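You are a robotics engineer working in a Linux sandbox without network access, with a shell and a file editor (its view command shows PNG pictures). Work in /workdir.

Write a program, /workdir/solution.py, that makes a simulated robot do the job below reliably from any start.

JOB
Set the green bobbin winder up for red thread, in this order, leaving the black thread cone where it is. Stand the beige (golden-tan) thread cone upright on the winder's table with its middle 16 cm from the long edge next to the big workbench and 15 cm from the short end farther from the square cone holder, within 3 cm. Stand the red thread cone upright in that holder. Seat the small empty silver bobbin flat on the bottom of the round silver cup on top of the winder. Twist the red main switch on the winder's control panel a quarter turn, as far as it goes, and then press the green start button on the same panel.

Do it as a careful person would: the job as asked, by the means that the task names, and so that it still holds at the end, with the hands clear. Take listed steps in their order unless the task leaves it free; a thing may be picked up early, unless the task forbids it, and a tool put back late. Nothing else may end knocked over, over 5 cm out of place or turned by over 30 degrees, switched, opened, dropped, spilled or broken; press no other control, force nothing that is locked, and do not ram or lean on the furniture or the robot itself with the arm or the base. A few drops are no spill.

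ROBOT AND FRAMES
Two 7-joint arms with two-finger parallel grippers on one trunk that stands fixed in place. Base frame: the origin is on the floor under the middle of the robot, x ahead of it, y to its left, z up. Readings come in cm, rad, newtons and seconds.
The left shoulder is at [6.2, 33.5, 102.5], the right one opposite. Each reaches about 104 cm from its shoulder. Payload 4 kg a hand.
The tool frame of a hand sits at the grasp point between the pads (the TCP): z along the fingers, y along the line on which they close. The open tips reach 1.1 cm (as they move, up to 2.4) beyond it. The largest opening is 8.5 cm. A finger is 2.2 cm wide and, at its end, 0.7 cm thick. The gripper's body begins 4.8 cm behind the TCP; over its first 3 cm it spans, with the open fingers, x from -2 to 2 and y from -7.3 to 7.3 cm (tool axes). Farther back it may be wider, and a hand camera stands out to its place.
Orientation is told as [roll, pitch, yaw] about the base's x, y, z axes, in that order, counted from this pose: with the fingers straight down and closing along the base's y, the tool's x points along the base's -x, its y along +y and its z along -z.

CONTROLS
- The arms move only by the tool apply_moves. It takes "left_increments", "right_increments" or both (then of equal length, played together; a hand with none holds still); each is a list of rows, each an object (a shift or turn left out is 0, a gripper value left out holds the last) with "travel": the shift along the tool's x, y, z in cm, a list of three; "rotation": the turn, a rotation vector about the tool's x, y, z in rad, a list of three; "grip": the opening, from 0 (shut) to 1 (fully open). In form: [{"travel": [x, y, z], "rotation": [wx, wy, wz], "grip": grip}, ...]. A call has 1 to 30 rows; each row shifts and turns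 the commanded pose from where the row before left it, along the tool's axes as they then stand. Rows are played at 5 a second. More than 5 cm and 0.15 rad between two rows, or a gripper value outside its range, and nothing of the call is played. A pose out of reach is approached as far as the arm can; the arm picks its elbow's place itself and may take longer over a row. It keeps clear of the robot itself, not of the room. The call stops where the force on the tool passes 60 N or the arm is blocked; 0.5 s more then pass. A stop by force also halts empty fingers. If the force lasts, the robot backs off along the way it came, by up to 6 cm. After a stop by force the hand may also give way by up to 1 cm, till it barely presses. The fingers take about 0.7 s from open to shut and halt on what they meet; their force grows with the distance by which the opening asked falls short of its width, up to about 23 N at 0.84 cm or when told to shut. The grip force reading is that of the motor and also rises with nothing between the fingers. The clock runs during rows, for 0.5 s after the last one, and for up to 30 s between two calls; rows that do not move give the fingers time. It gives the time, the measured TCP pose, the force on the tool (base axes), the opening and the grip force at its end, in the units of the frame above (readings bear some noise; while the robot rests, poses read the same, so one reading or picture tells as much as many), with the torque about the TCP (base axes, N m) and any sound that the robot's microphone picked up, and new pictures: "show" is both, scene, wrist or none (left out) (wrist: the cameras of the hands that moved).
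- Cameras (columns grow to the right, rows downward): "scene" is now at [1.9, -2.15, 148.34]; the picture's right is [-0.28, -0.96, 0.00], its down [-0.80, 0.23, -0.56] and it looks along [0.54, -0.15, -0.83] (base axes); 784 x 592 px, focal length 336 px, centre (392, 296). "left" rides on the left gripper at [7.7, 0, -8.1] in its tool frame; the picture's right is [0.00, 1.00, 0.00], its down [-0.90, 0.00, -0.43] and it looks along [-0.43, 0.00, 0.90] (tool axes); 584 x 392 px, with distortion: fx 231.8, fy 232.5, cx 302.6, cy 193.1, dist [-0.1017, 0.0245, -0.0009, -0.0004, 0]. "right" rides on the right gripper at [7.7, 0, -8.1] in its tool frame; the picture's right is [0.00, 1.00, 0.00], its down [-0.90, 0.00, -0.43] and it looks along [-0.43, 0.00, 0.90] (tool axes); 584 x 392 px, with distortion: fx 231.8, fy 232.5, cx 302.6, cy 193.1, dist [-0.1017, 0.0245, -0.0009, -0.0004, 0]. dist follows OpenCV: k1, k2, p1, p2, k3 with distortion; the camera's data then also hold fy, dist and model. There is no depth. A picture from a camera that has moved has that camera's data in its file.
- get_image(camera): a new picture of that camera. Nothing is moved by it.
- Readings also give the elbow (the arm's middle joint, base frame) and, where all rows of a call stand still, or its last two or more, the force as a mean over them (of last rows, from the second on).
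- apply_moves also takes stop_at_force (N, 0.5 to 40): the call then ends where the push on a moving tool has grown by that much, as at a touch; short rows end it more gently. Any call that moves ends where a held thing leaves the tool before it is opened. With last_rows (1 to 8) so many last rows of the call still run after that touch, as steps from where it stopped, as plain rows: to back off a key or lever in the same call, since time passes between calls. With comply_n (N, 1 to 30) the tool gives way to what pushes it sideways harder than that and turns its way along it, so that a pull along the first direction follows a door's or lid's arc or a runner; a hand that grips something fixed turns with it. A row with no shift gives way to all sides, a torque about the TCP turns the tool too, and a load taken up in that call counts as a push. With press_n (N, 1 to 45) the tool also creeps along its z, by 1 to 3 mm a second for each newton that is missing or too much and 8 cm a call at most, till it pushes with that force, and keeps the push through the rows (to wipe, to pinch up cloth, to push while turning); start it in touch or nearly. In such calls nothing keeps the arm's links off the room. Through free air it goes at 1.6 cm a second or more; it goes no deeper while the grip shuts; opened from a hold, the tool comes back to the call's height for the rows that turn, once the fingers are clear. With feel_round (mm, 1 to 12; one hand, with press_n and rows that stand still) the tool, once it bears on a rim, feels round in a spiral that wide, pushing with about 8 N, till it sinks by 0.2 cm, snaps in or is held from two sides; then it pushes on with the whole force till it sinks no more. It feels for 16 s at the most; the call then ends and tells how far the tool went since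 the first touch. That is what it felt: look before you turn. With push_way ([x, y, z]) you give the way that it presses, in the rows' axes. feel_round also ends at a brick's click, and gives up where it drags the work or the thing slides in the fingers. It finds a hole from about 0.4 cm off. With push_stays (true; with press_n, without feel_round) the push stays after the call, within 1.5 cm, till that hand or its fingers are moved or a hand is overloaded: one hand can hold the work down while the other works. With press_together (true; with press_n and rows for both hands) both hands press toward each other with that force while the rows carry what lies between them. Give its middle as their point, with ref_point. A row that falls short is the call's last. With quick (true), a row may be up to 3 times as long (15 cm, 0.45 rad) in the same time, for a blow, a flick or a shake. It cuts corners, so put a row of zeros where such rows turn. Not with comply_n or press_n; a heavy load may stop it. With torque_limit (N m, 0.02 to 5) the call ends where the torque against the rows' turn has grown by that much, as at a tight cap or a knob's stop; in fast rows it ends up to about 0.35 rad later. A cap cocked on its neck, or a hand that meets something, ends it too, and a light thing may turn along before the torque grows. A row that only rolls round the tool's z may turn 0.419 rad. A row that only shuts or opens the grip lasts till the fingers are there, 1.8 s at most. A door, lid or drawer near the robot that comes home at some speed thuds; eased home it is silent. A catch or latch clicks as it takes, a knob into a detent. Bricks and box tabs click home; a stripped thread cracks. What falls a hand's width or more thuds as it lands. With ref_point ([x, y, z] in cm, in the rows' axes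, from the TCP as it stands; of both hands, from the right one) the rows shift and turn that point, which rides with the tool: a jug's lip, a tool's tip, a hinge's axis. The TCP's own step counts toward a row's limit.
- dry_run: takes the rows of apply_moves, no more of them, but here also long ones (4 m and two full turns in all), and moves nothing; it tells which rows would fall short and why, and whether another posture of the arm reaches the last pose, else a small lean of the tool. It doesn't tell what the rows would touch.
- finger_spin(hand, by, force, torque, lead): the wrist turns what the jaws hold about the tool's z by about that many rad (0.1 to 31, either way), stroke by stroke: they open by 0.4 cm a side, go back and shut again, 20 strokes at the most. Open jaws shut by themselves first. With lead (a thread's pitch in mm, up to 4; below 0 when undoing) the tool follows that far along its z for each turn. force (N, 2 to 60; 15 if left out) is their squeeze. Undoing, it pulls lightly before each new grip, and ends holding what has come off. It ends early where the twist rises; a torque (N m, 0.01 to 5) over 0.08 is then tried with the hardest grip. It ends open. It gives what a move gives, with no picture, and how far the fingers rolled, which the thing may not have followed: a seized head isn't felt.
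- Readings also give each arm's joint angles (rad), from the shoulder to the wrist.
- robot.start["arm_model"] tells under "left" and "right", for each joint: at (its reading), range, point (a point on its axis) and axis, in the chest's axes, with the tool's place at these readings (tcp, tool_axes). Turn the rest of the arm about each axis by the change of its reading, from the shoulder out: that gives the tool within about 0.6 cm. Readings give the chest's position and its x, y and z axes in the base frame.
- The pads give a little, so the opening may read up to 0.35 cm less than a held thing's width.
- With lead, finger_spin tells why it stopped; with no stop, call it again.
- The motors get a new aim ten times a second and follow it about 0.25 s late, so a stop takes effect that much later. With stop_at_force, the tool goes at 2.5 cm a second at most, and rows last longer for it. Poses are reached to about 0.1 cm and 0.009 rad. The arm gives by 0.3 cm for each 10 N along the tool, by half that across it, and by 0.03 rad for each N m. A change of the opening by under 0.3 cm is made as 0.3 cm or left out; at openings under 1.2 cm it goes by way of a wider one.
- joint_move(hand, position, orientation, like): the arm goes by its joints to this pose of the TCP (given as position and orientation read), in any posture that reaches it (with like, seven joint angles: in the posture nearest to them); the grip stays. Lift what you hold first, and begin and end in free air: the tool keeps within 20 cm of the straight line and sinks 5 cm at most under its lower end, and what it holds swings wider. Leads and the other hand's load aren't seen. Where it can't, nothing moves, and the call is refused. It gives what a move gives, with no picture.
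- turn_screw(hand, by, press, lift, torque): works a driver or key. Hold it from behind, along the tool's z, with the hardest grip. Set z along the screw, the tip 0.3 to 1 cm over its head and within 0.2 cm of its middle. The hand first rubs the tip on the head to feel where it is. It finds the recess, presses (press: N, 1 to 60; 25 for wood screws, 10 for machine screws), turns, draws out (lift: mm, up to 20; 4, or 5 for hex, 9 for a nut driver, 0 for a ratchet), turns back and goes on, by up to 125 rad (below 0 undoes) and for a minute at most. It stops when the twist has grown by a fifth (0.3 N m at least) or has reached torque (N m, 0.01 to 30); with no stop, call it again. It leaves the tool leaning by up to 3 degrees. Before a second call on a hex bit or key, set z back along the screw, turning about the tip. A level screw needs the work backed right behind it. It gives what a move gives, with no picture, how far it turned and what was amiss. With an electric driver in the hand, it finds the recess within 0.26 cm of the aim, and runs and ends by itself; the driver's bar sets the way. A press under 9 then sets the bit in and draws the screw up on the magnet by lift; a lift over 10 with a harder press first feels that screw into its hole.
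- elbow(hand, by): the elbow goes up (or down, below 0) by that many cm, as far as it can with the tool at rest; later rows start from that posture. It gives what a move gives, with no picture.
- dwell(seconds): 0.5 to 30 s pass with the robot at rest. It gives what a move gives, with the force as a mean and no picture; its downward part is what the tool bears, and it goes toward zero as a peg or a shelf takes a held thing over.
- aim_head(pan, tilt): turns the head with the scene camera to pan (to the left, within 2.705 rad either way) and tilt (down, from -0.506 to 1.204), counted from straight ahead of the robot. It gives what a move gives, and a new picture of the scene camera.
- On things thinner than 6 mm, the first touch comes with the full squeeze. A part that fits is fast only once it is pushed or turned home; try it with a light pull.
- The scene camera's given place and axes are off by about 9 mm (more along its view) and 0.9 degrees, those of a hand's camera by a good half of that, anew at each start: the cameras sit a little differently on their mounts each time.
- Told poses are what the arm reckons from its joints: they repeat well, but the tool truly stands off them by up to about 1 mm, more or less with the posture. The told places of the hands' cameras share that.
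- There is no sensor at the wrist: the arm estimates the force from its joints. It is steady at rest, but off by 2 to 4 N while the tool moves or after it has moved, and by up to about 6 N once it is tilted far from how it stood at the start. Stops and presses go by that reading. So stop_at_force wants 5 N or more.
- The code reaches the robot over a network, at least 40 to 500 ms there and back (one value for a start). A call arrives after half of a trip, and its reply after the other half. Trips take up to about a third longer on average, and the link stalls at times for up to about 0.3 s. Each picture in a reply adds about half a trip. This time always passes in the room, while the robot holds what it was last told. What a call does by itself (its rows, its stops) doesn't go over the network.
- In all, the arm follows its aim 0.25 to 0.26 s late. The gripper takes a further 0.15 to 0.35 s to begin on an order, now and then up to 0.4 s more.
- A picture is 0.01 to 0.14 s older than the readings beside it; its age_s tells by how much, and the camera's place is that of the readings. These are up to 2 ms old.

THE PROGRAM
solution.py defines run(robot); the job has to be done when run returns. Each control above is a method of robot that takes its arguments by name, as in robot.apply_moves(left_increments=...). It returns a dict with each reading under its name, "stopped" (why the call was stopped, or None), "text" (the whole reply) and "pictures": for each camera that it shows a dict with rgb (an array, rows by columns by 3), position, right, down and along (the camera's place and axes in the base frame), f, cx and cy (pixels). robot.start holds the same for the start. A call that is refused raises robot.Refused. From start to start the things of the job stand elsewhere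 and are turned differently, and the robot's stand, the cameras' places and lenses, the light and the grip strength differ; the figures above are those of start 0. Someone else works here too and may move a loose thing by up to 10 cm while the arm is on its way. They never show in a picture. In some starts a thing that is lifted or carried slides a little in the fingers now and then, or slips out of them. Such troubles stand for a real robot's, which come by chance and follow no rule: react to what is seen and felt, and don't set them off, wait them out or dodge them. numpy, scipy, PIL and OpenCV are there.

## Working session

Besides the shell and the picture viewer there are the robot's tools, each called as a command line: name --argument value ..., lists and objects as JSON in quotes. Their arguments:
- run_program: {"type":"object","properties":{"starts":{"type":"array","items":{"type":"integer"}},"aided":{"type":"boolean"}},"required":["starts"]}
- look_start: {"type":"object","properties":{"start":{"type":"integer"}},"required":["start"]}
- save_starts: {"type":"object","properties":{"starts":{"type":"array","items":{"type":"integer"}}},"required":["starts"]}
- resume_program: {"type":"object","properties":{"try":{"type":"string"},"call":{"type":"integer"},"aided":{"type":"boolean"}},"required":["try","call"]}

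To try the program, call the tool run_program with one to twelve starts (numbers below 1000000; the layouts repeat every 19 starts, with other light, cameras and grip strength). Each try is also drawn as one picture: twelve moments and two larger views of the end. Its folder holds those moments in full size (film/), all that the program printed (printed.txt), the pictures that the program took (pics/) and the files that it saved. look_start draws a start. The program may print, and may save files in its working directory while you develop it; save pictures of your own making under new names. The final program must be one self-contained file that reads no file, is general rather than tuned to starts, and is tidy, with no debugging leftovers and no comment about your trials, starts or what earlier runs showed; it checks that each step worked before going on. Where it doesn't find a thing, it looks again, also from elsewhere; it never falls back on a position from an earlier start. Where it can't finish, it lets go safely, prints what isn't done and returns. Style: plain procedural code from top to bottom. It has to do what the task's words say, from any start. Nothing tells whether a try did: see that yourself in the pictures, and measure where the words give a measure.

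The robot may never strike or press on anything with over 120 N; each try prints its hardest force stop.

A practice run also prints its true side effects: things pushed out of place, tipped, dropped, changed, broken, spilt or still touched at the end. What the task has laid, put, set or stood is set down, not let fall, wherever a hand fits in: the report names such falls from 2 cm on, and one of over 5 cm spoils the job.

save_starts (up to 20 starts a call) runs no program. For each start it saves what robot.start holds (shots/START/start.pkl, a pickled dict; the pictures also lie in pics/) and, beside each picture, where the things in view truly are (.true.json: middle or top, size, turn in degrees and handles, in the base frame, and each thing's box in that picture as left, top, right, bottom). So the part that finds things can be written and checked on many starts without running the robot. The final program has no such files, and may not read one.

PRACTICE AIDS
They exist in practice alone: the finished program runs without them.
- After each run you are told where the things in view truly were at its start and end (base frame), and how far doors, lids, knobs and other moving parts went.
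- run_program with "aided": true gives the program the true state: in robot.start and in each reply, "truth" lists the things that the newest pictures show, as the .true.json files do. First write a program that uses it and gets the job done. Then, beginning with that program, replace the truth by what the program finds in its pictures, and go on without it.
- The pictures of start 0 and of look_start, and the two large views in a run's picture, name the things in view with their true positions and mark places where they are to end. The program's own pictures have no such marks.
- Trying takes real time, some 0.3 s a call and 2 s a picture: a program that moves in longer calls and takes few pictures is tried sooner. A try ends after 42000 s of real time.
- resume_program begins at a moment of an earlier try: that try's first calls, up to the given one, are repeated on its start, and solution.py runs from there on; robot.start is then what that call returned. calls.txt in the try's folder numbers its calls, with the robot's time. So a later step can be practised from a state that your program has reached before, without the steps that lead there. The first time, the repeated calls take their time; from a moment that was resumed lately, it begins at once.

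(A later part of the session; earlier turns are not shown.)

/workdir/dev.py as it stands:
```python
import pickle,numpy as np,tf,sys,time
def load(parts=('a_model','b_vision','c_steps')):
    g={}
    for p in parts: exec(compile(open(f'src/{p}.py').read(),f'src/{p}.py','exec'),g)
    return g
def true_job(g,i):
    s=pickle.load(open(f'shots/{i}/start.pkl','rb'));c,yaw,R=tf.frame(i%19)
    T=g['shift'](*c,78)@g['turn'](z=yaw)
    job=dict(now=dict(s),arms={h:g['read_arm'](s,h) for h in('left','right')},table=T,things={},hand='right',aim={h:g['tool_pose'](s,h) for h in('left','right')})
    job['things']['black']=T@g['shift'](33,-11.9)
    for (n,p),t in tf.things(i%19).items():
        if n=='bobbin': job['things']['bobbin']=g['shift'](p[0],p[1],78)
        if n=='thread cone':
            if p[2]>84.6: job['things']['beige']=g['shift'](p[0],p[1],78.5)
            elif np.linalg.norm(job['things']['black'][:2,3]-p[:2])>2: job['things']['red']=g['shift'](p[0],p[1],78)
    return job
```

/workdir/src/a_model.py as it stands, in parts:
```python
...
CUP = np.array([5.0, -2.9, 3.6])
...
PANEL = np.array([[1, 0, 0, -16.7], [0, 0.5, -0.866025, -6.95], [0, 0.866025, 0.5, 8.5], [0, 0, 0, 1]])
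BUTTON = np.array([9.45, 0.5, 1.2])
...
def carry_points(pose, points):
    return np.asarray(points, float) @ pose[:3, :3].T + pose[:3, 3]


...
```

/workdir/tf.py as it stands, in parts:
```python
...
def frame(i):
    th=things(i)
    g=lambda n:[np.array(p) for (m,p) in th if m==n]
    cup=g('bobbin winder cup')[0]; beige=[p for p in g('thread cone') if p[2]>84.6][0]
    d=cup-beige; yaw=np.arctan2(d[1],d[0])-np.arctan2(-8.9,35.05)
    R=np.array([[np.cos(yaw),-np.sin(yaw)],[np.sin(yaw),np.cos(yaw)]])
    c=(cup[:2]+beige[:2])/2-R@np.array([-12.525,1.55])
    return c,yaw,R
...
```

View /workdir/v/sc.png

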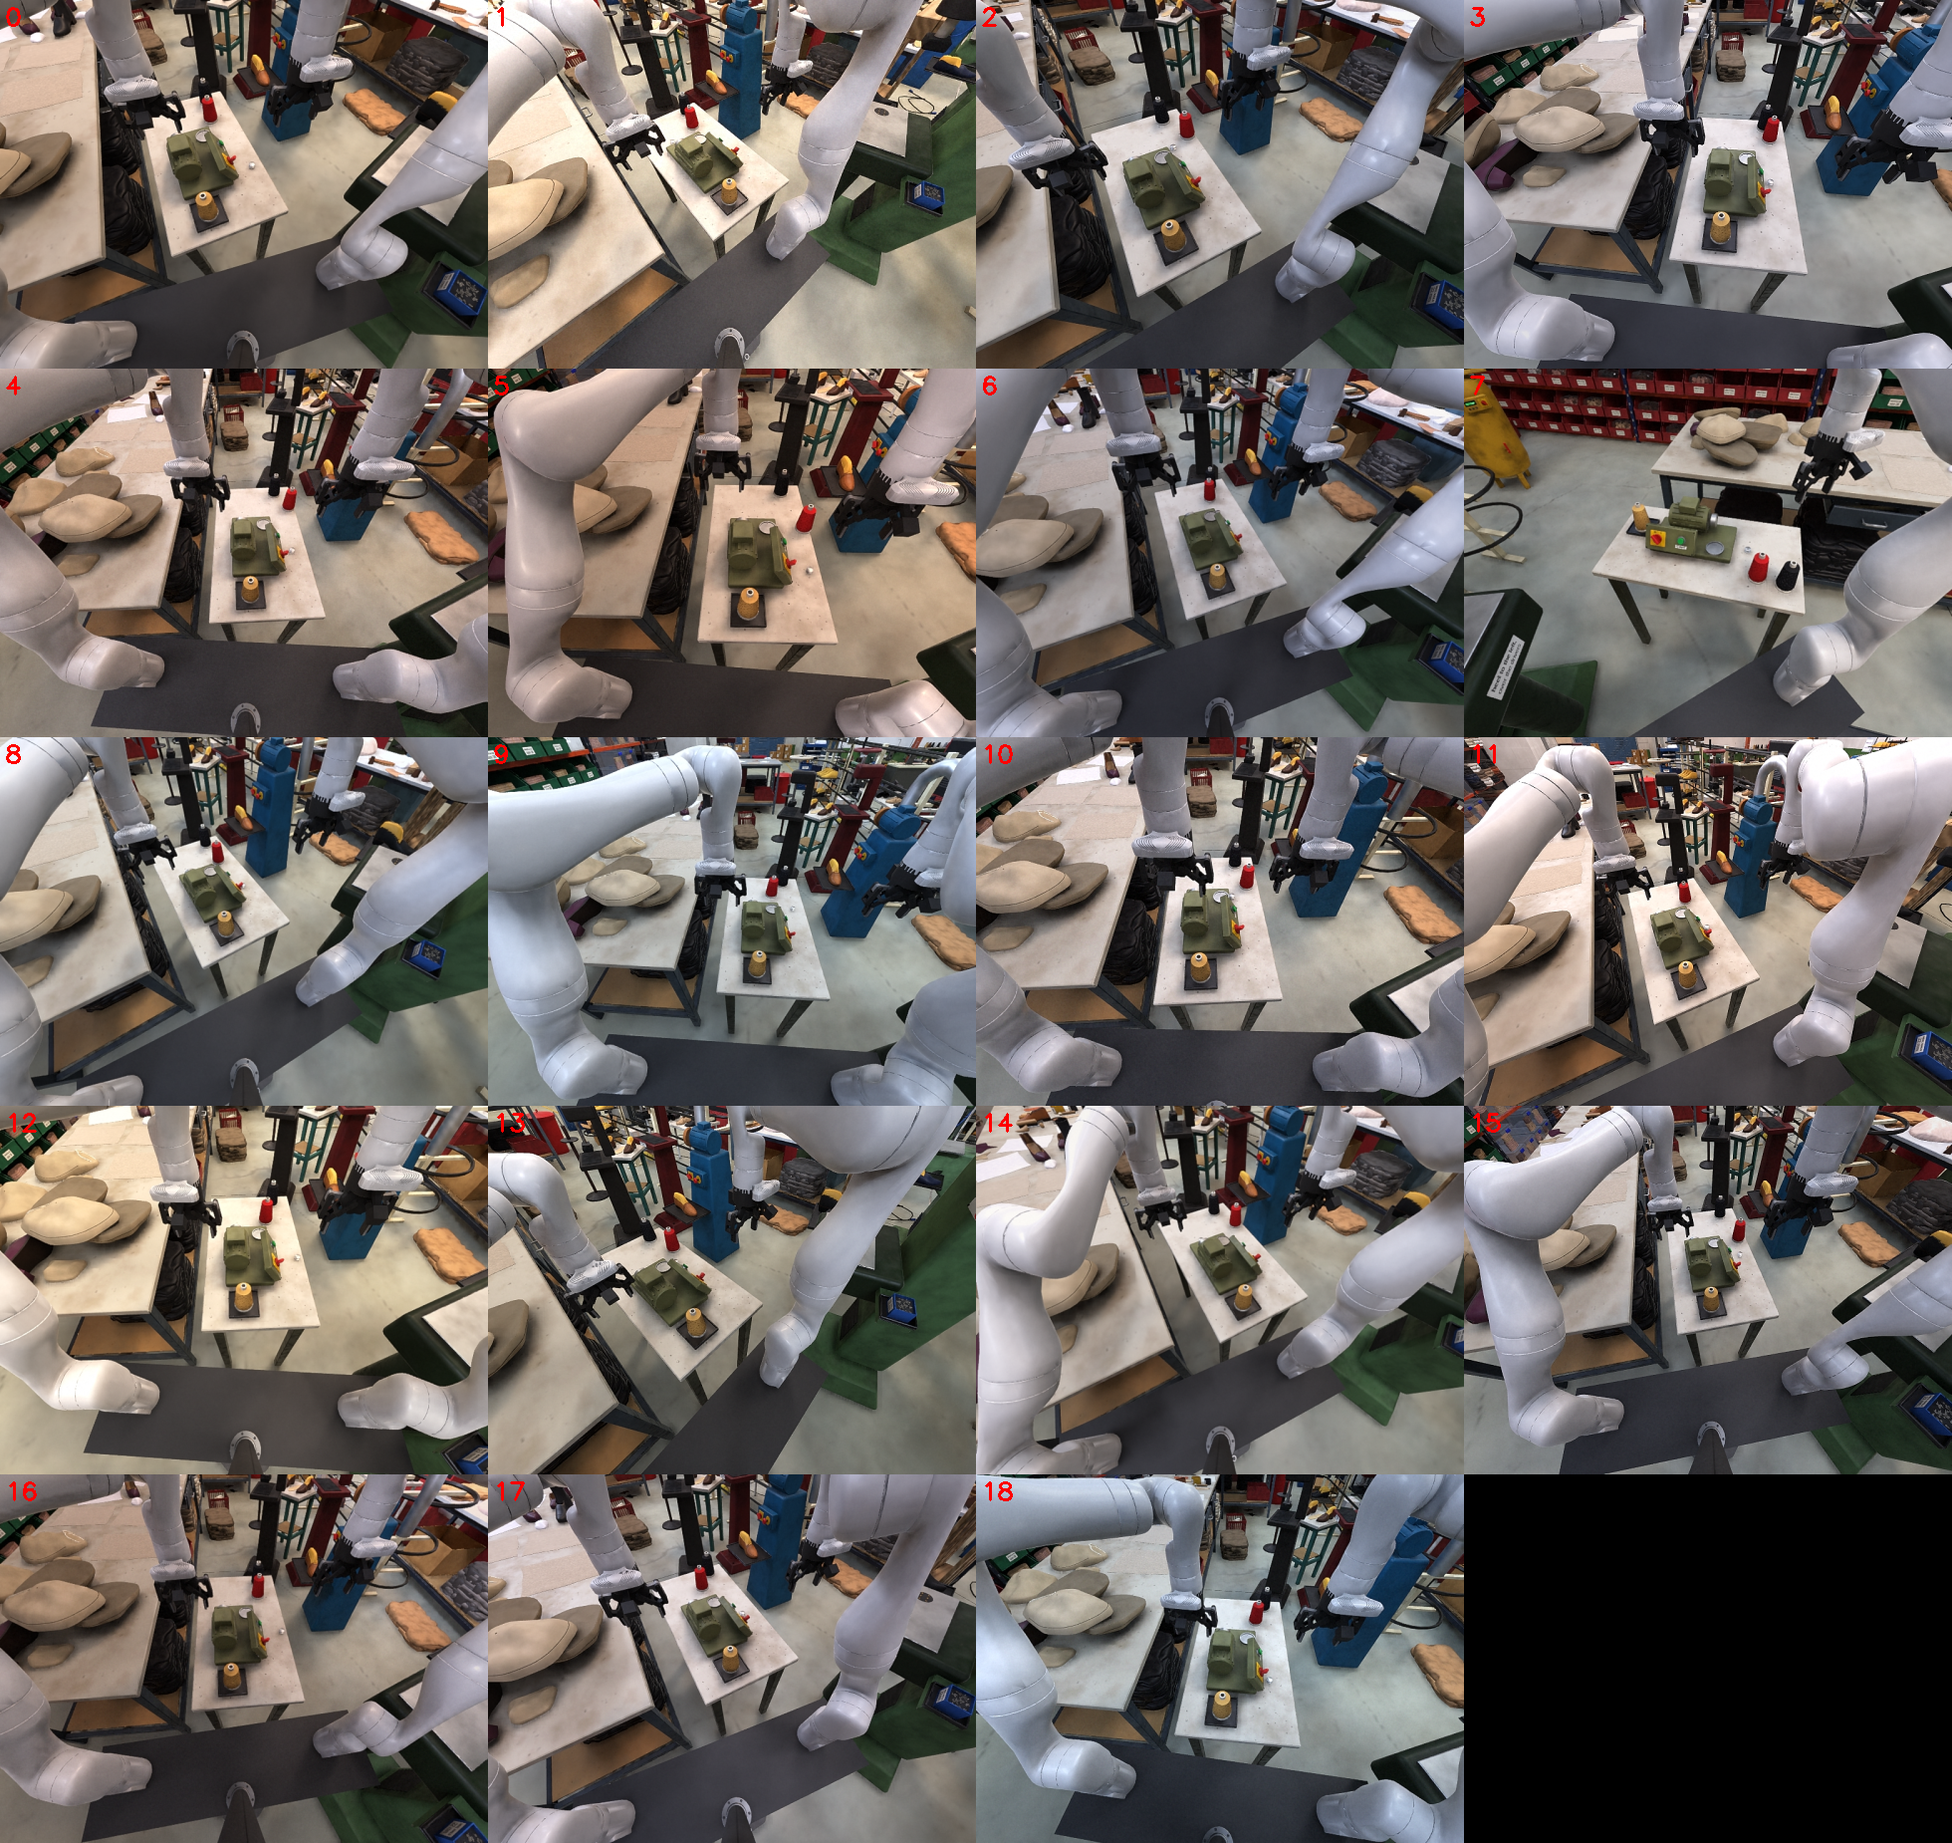

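```bash
cd /workdir; python3 - <<'E'
import cv2,numpy as np,pickle
rows=[]
for r in ['005_start0','006_start1','006_start7','006_start9','006_start17']:
    log=pickle.load(open(f'runs/{r}/log.pkl','rb'))
    ims=[(i,o['pictures']['right']['rgb'][...,::-1].copy()) for i,(n,k,o) in enumerate(log) if n=='get_image']
    print(r,[i for i,_ in ims])
    rows.append(np.hstack([cv2.putText(m,f'{r} {i}',(5,20),0,.6,(0,0,255),2) for i,m in ims[:3]]))
cv2.imwrite('v/sv.png',np.vstack(rows))
E
```

```text
005_start0 [9, 12, 15, 18, 21, 25, 29, 33, 35, 38, 42, 45, 48, 51, 55, 59, 63, 70, 73, 77, 81, 85, 91, 93, 109, 112, 126, 127]
006_start1 [10, 12, 14, 17, 20, 24, 28, 32, 35, 38, 42, 46, 50, 56, 59, 63, 67, 71, 76, 78, 89, 92, 101, 102]
006_start7 [4, 7, 10, 12, 15, 19, 23, 27, 29, 32, 36, 39, 42, 45, 49, 53, 57, 62, 65, 69, 73, 77, 83, 85, 96, 99, 108, 109]
006_start9 [8, 10, 13, 14, 15, 16, 17, 18, 19]
006_start17 [9, 11, 13, 18, 21, 25, 29, 33, 36, 39, 43, 47, 51, 55, 58, 62, 66, 70, 75, 77, 88, 91, 99, 100]
```

View /workdir/v/sv.png

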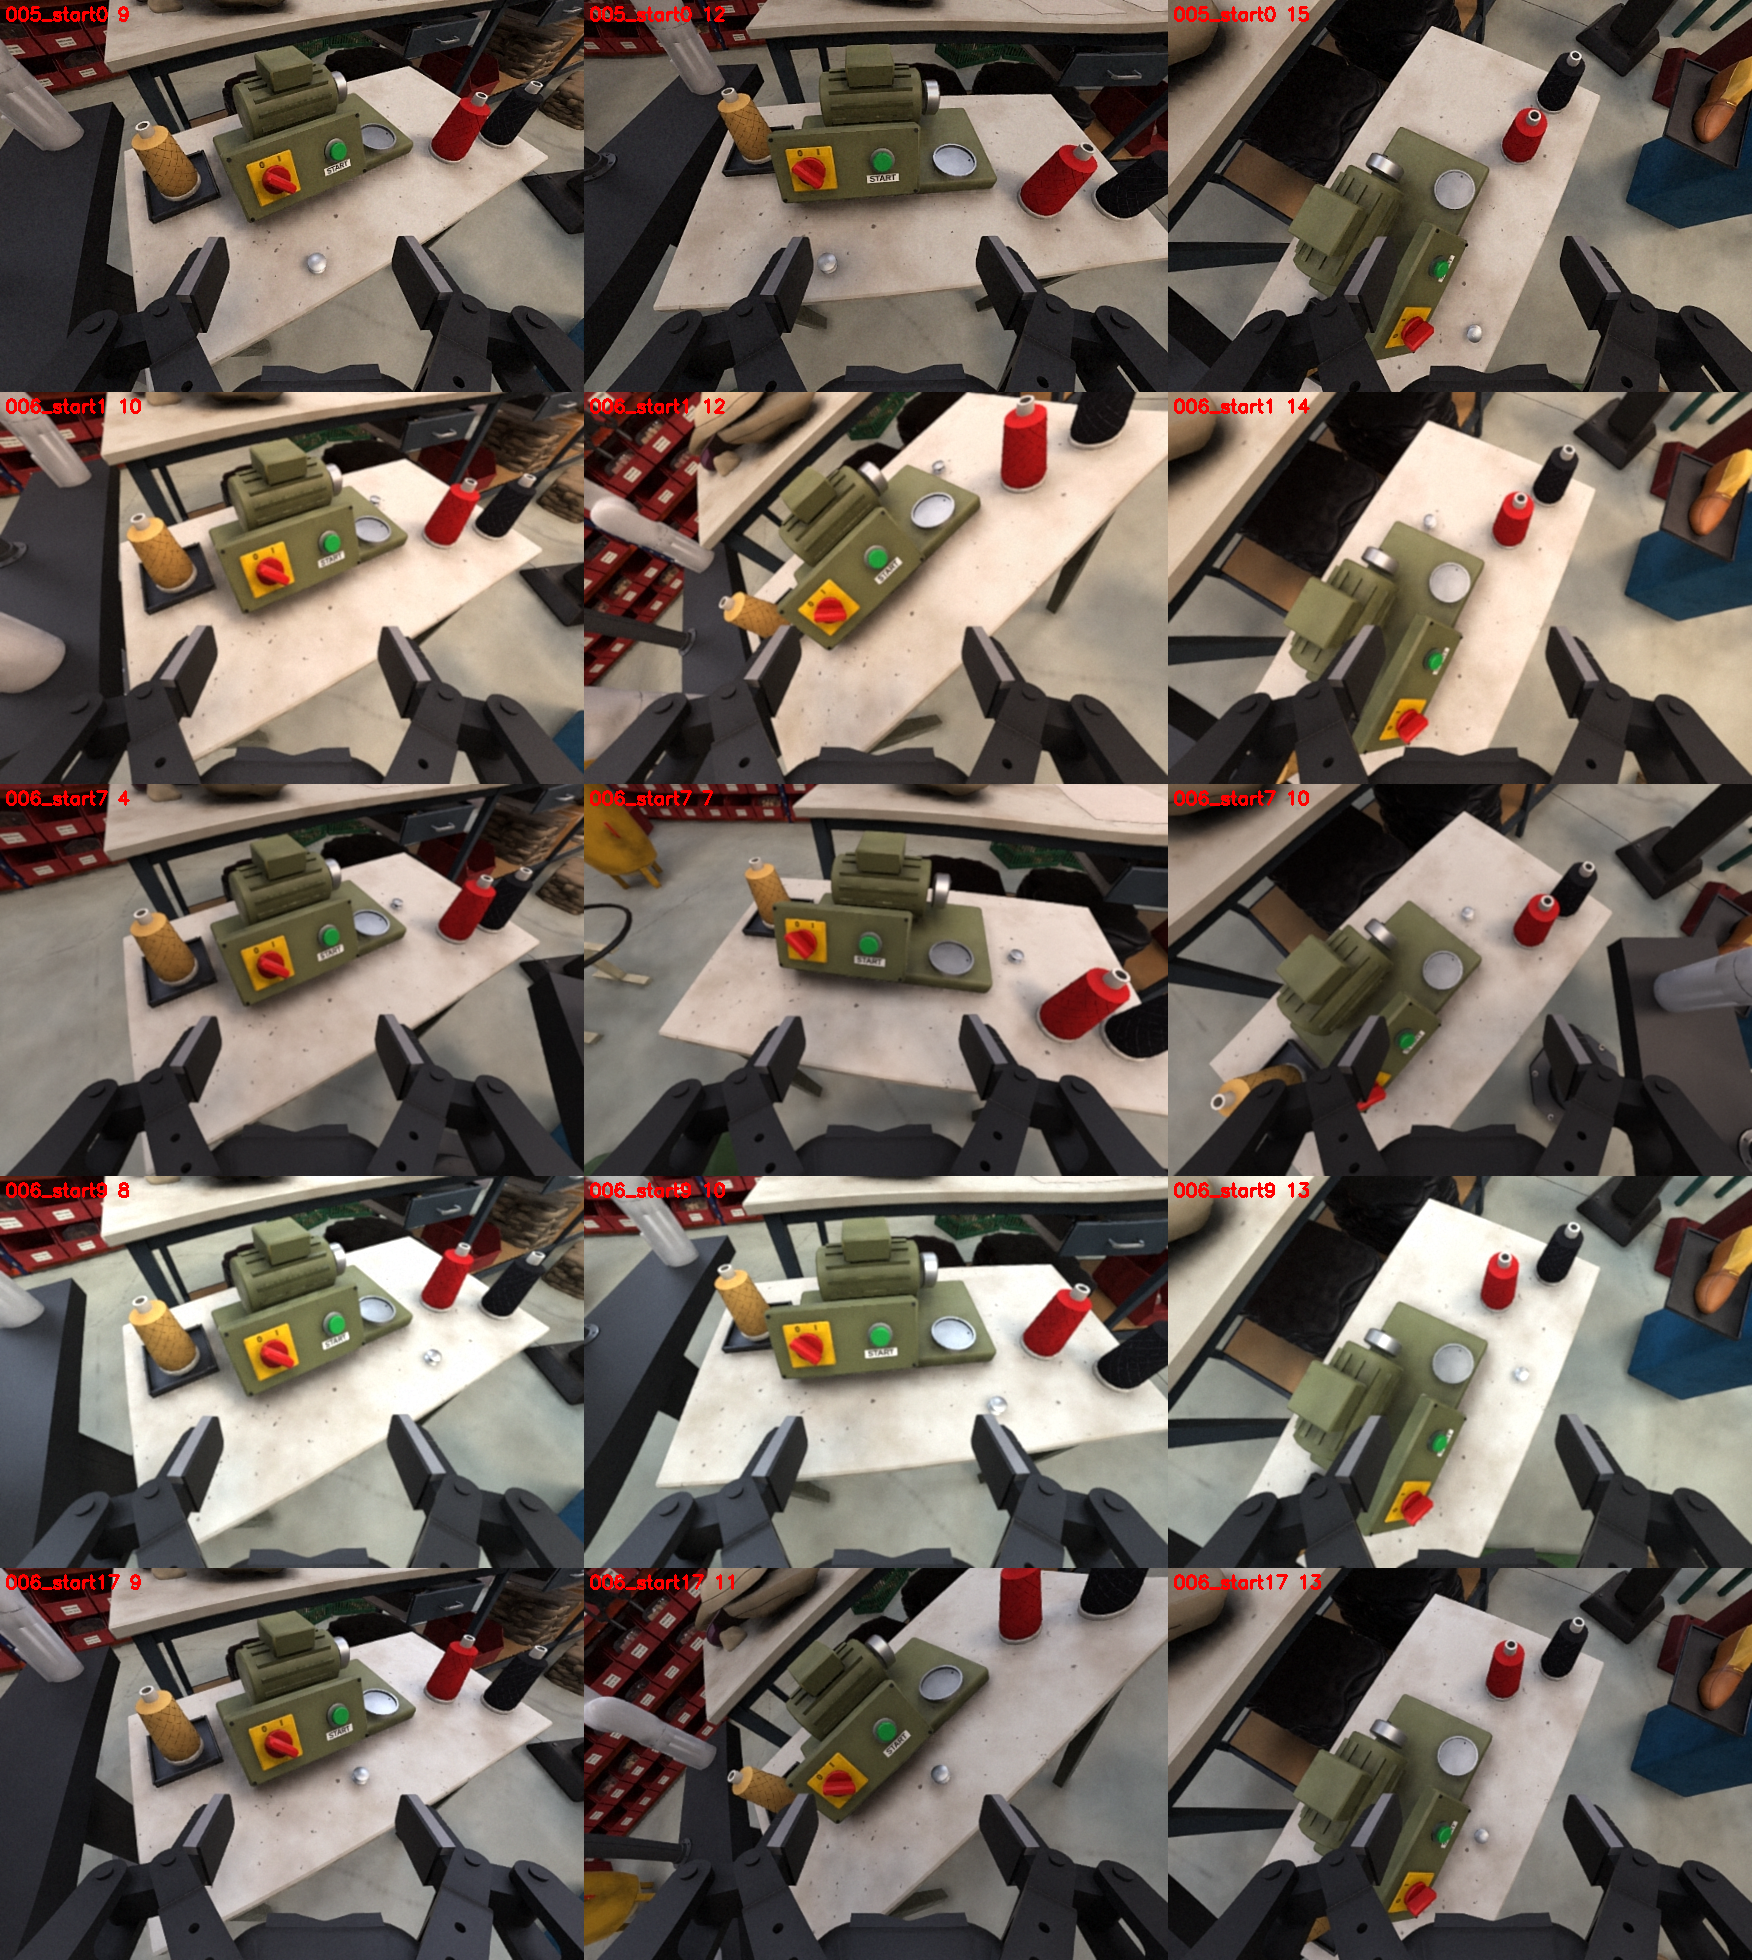

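```bash
cd /workdir
python3 - <<'E'
import cv2,numpy as np,pickle,glob
rows=[]
for r in sorted(glob.glob('runs/00[56]_start*')):
    log=pickle.load(open(f'{r}/log.pkl','rb'))
    cs=[]
    for i,(n,k,o) in enumerate(log):
        if n!='get_image': continue
        p=o['pictures']['right'];t=[t for t in o['truth'] if t['name']=='bobbin']
        if not t: continue
        C=np.column_stack([p['right'],p['down'],p['along']]);X=(np.array(t[0]['centre'])-p['position'])@C
        K=np.array([[p['f'],0,p['cx']],[0,p['fy'],p['cy']],[0,0,1]])
        uv=cv2.projectPoints(X[None],np.zeros(3),np.zeros(3),K,np.array(p['dist']))[0][0,0]
        s=int(232*7/np.linalg.norm(X))
        m=cv2.getRectSubPix(p['rgb'][...,::-1].copy(),(s,s),tuple(uv))
        cs.append((i,np.linalg.norm(X),cv2.putText(cv2.resize(m,(160,160),interpolation=cv2.INTER_CUBIC),f'{r[14:]}#{i} {np.linalg.norm(X):.0f}',(2,12),0,.45,(0,0,255),1)))
    far=[c for c in cs if c[1]>26][:4]; near=[c for c in cs if c[1]<=26][:7]
    row=[c[2] for c in far+near]; row+=[np.zeros((160,160,3),np.uint8)]*(11-len(row))
    rows.append(np.hstack(row))
cv2.imwrite('v/bb.png',np.vstack(rows))
E
```

```text
(no output)
```

View /workdir/v/bb.png

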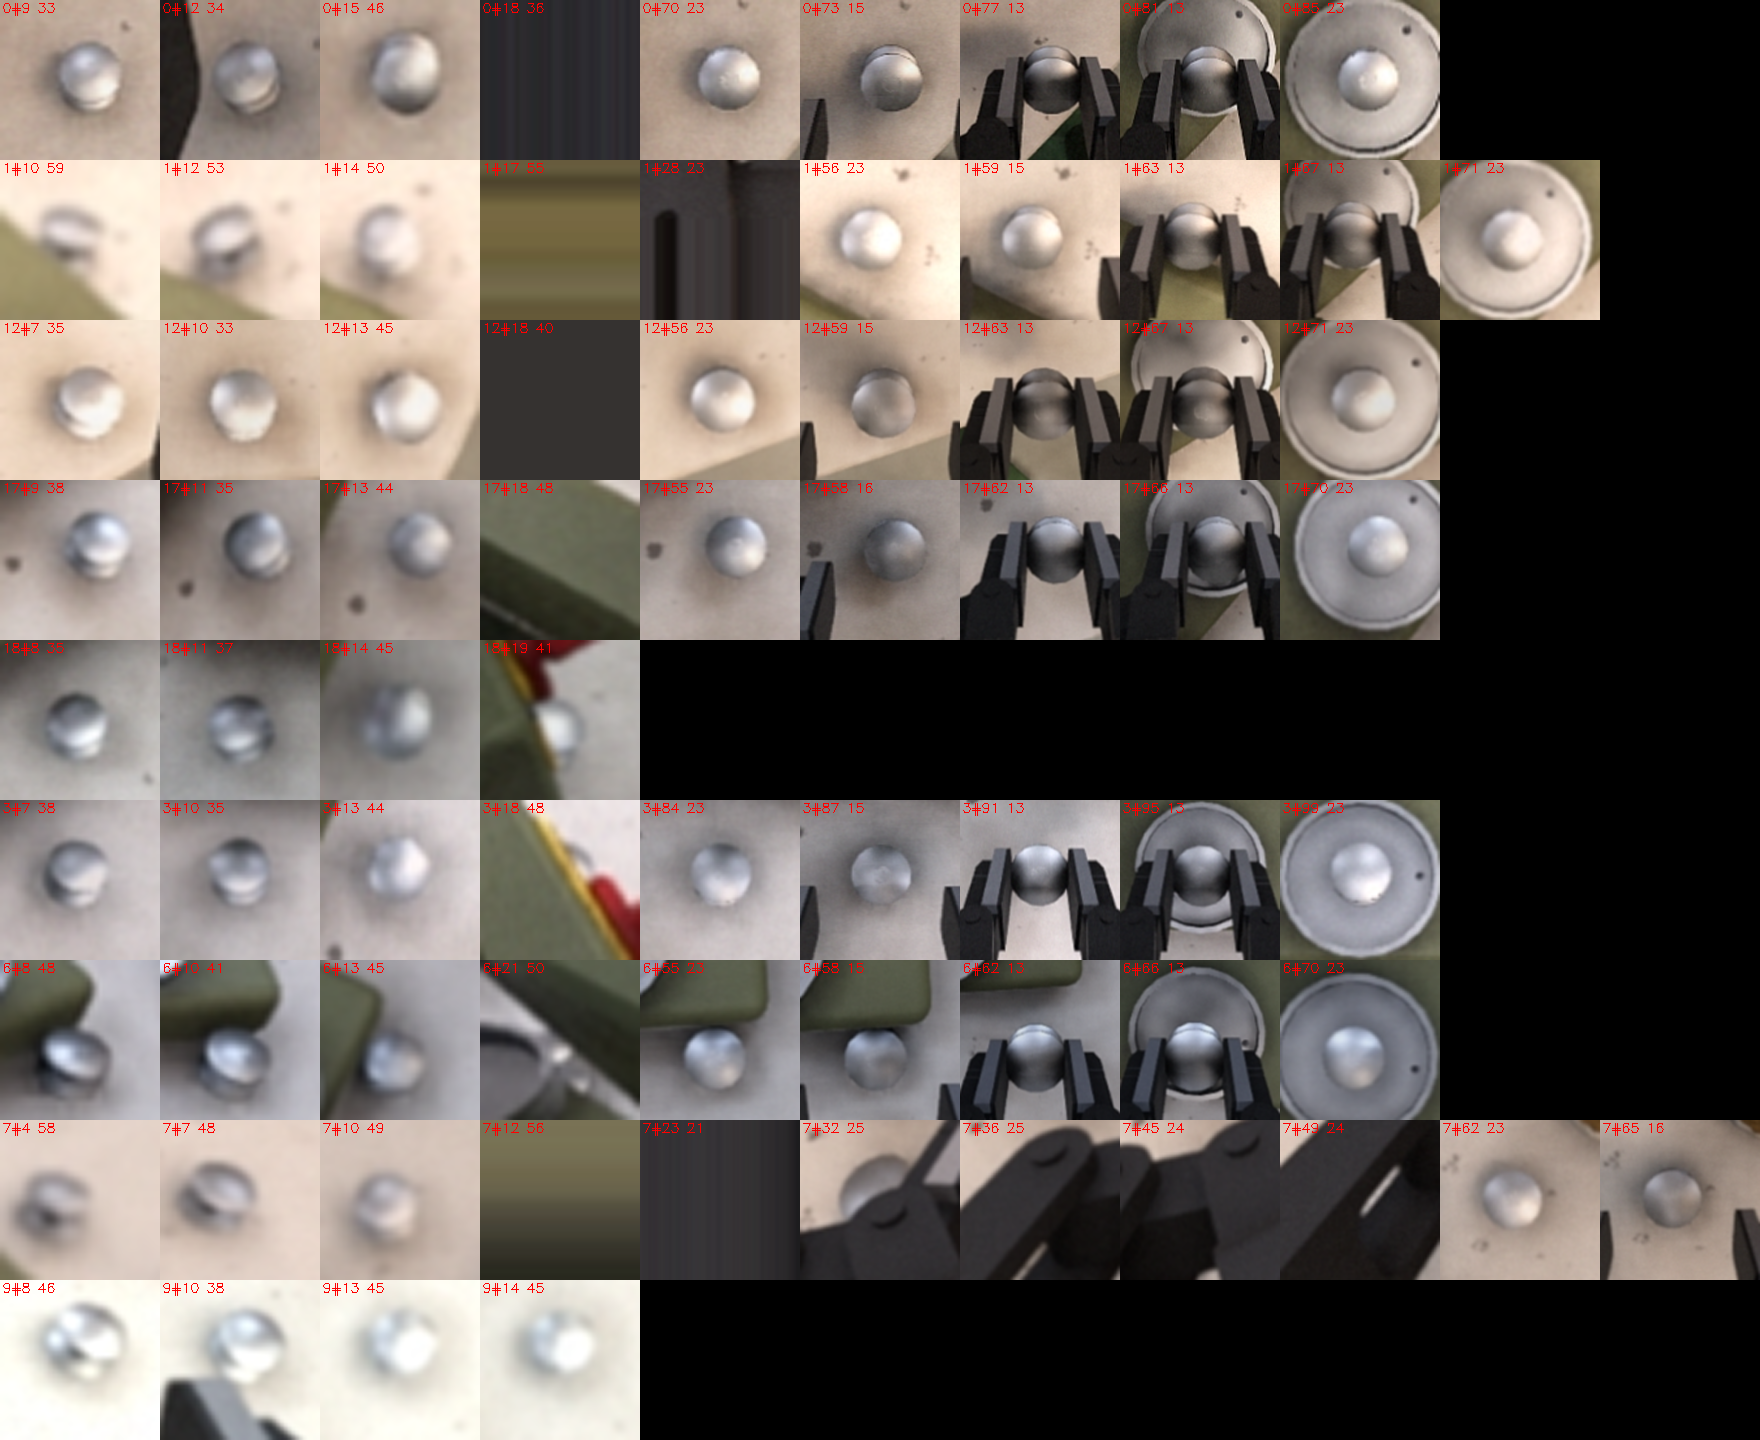

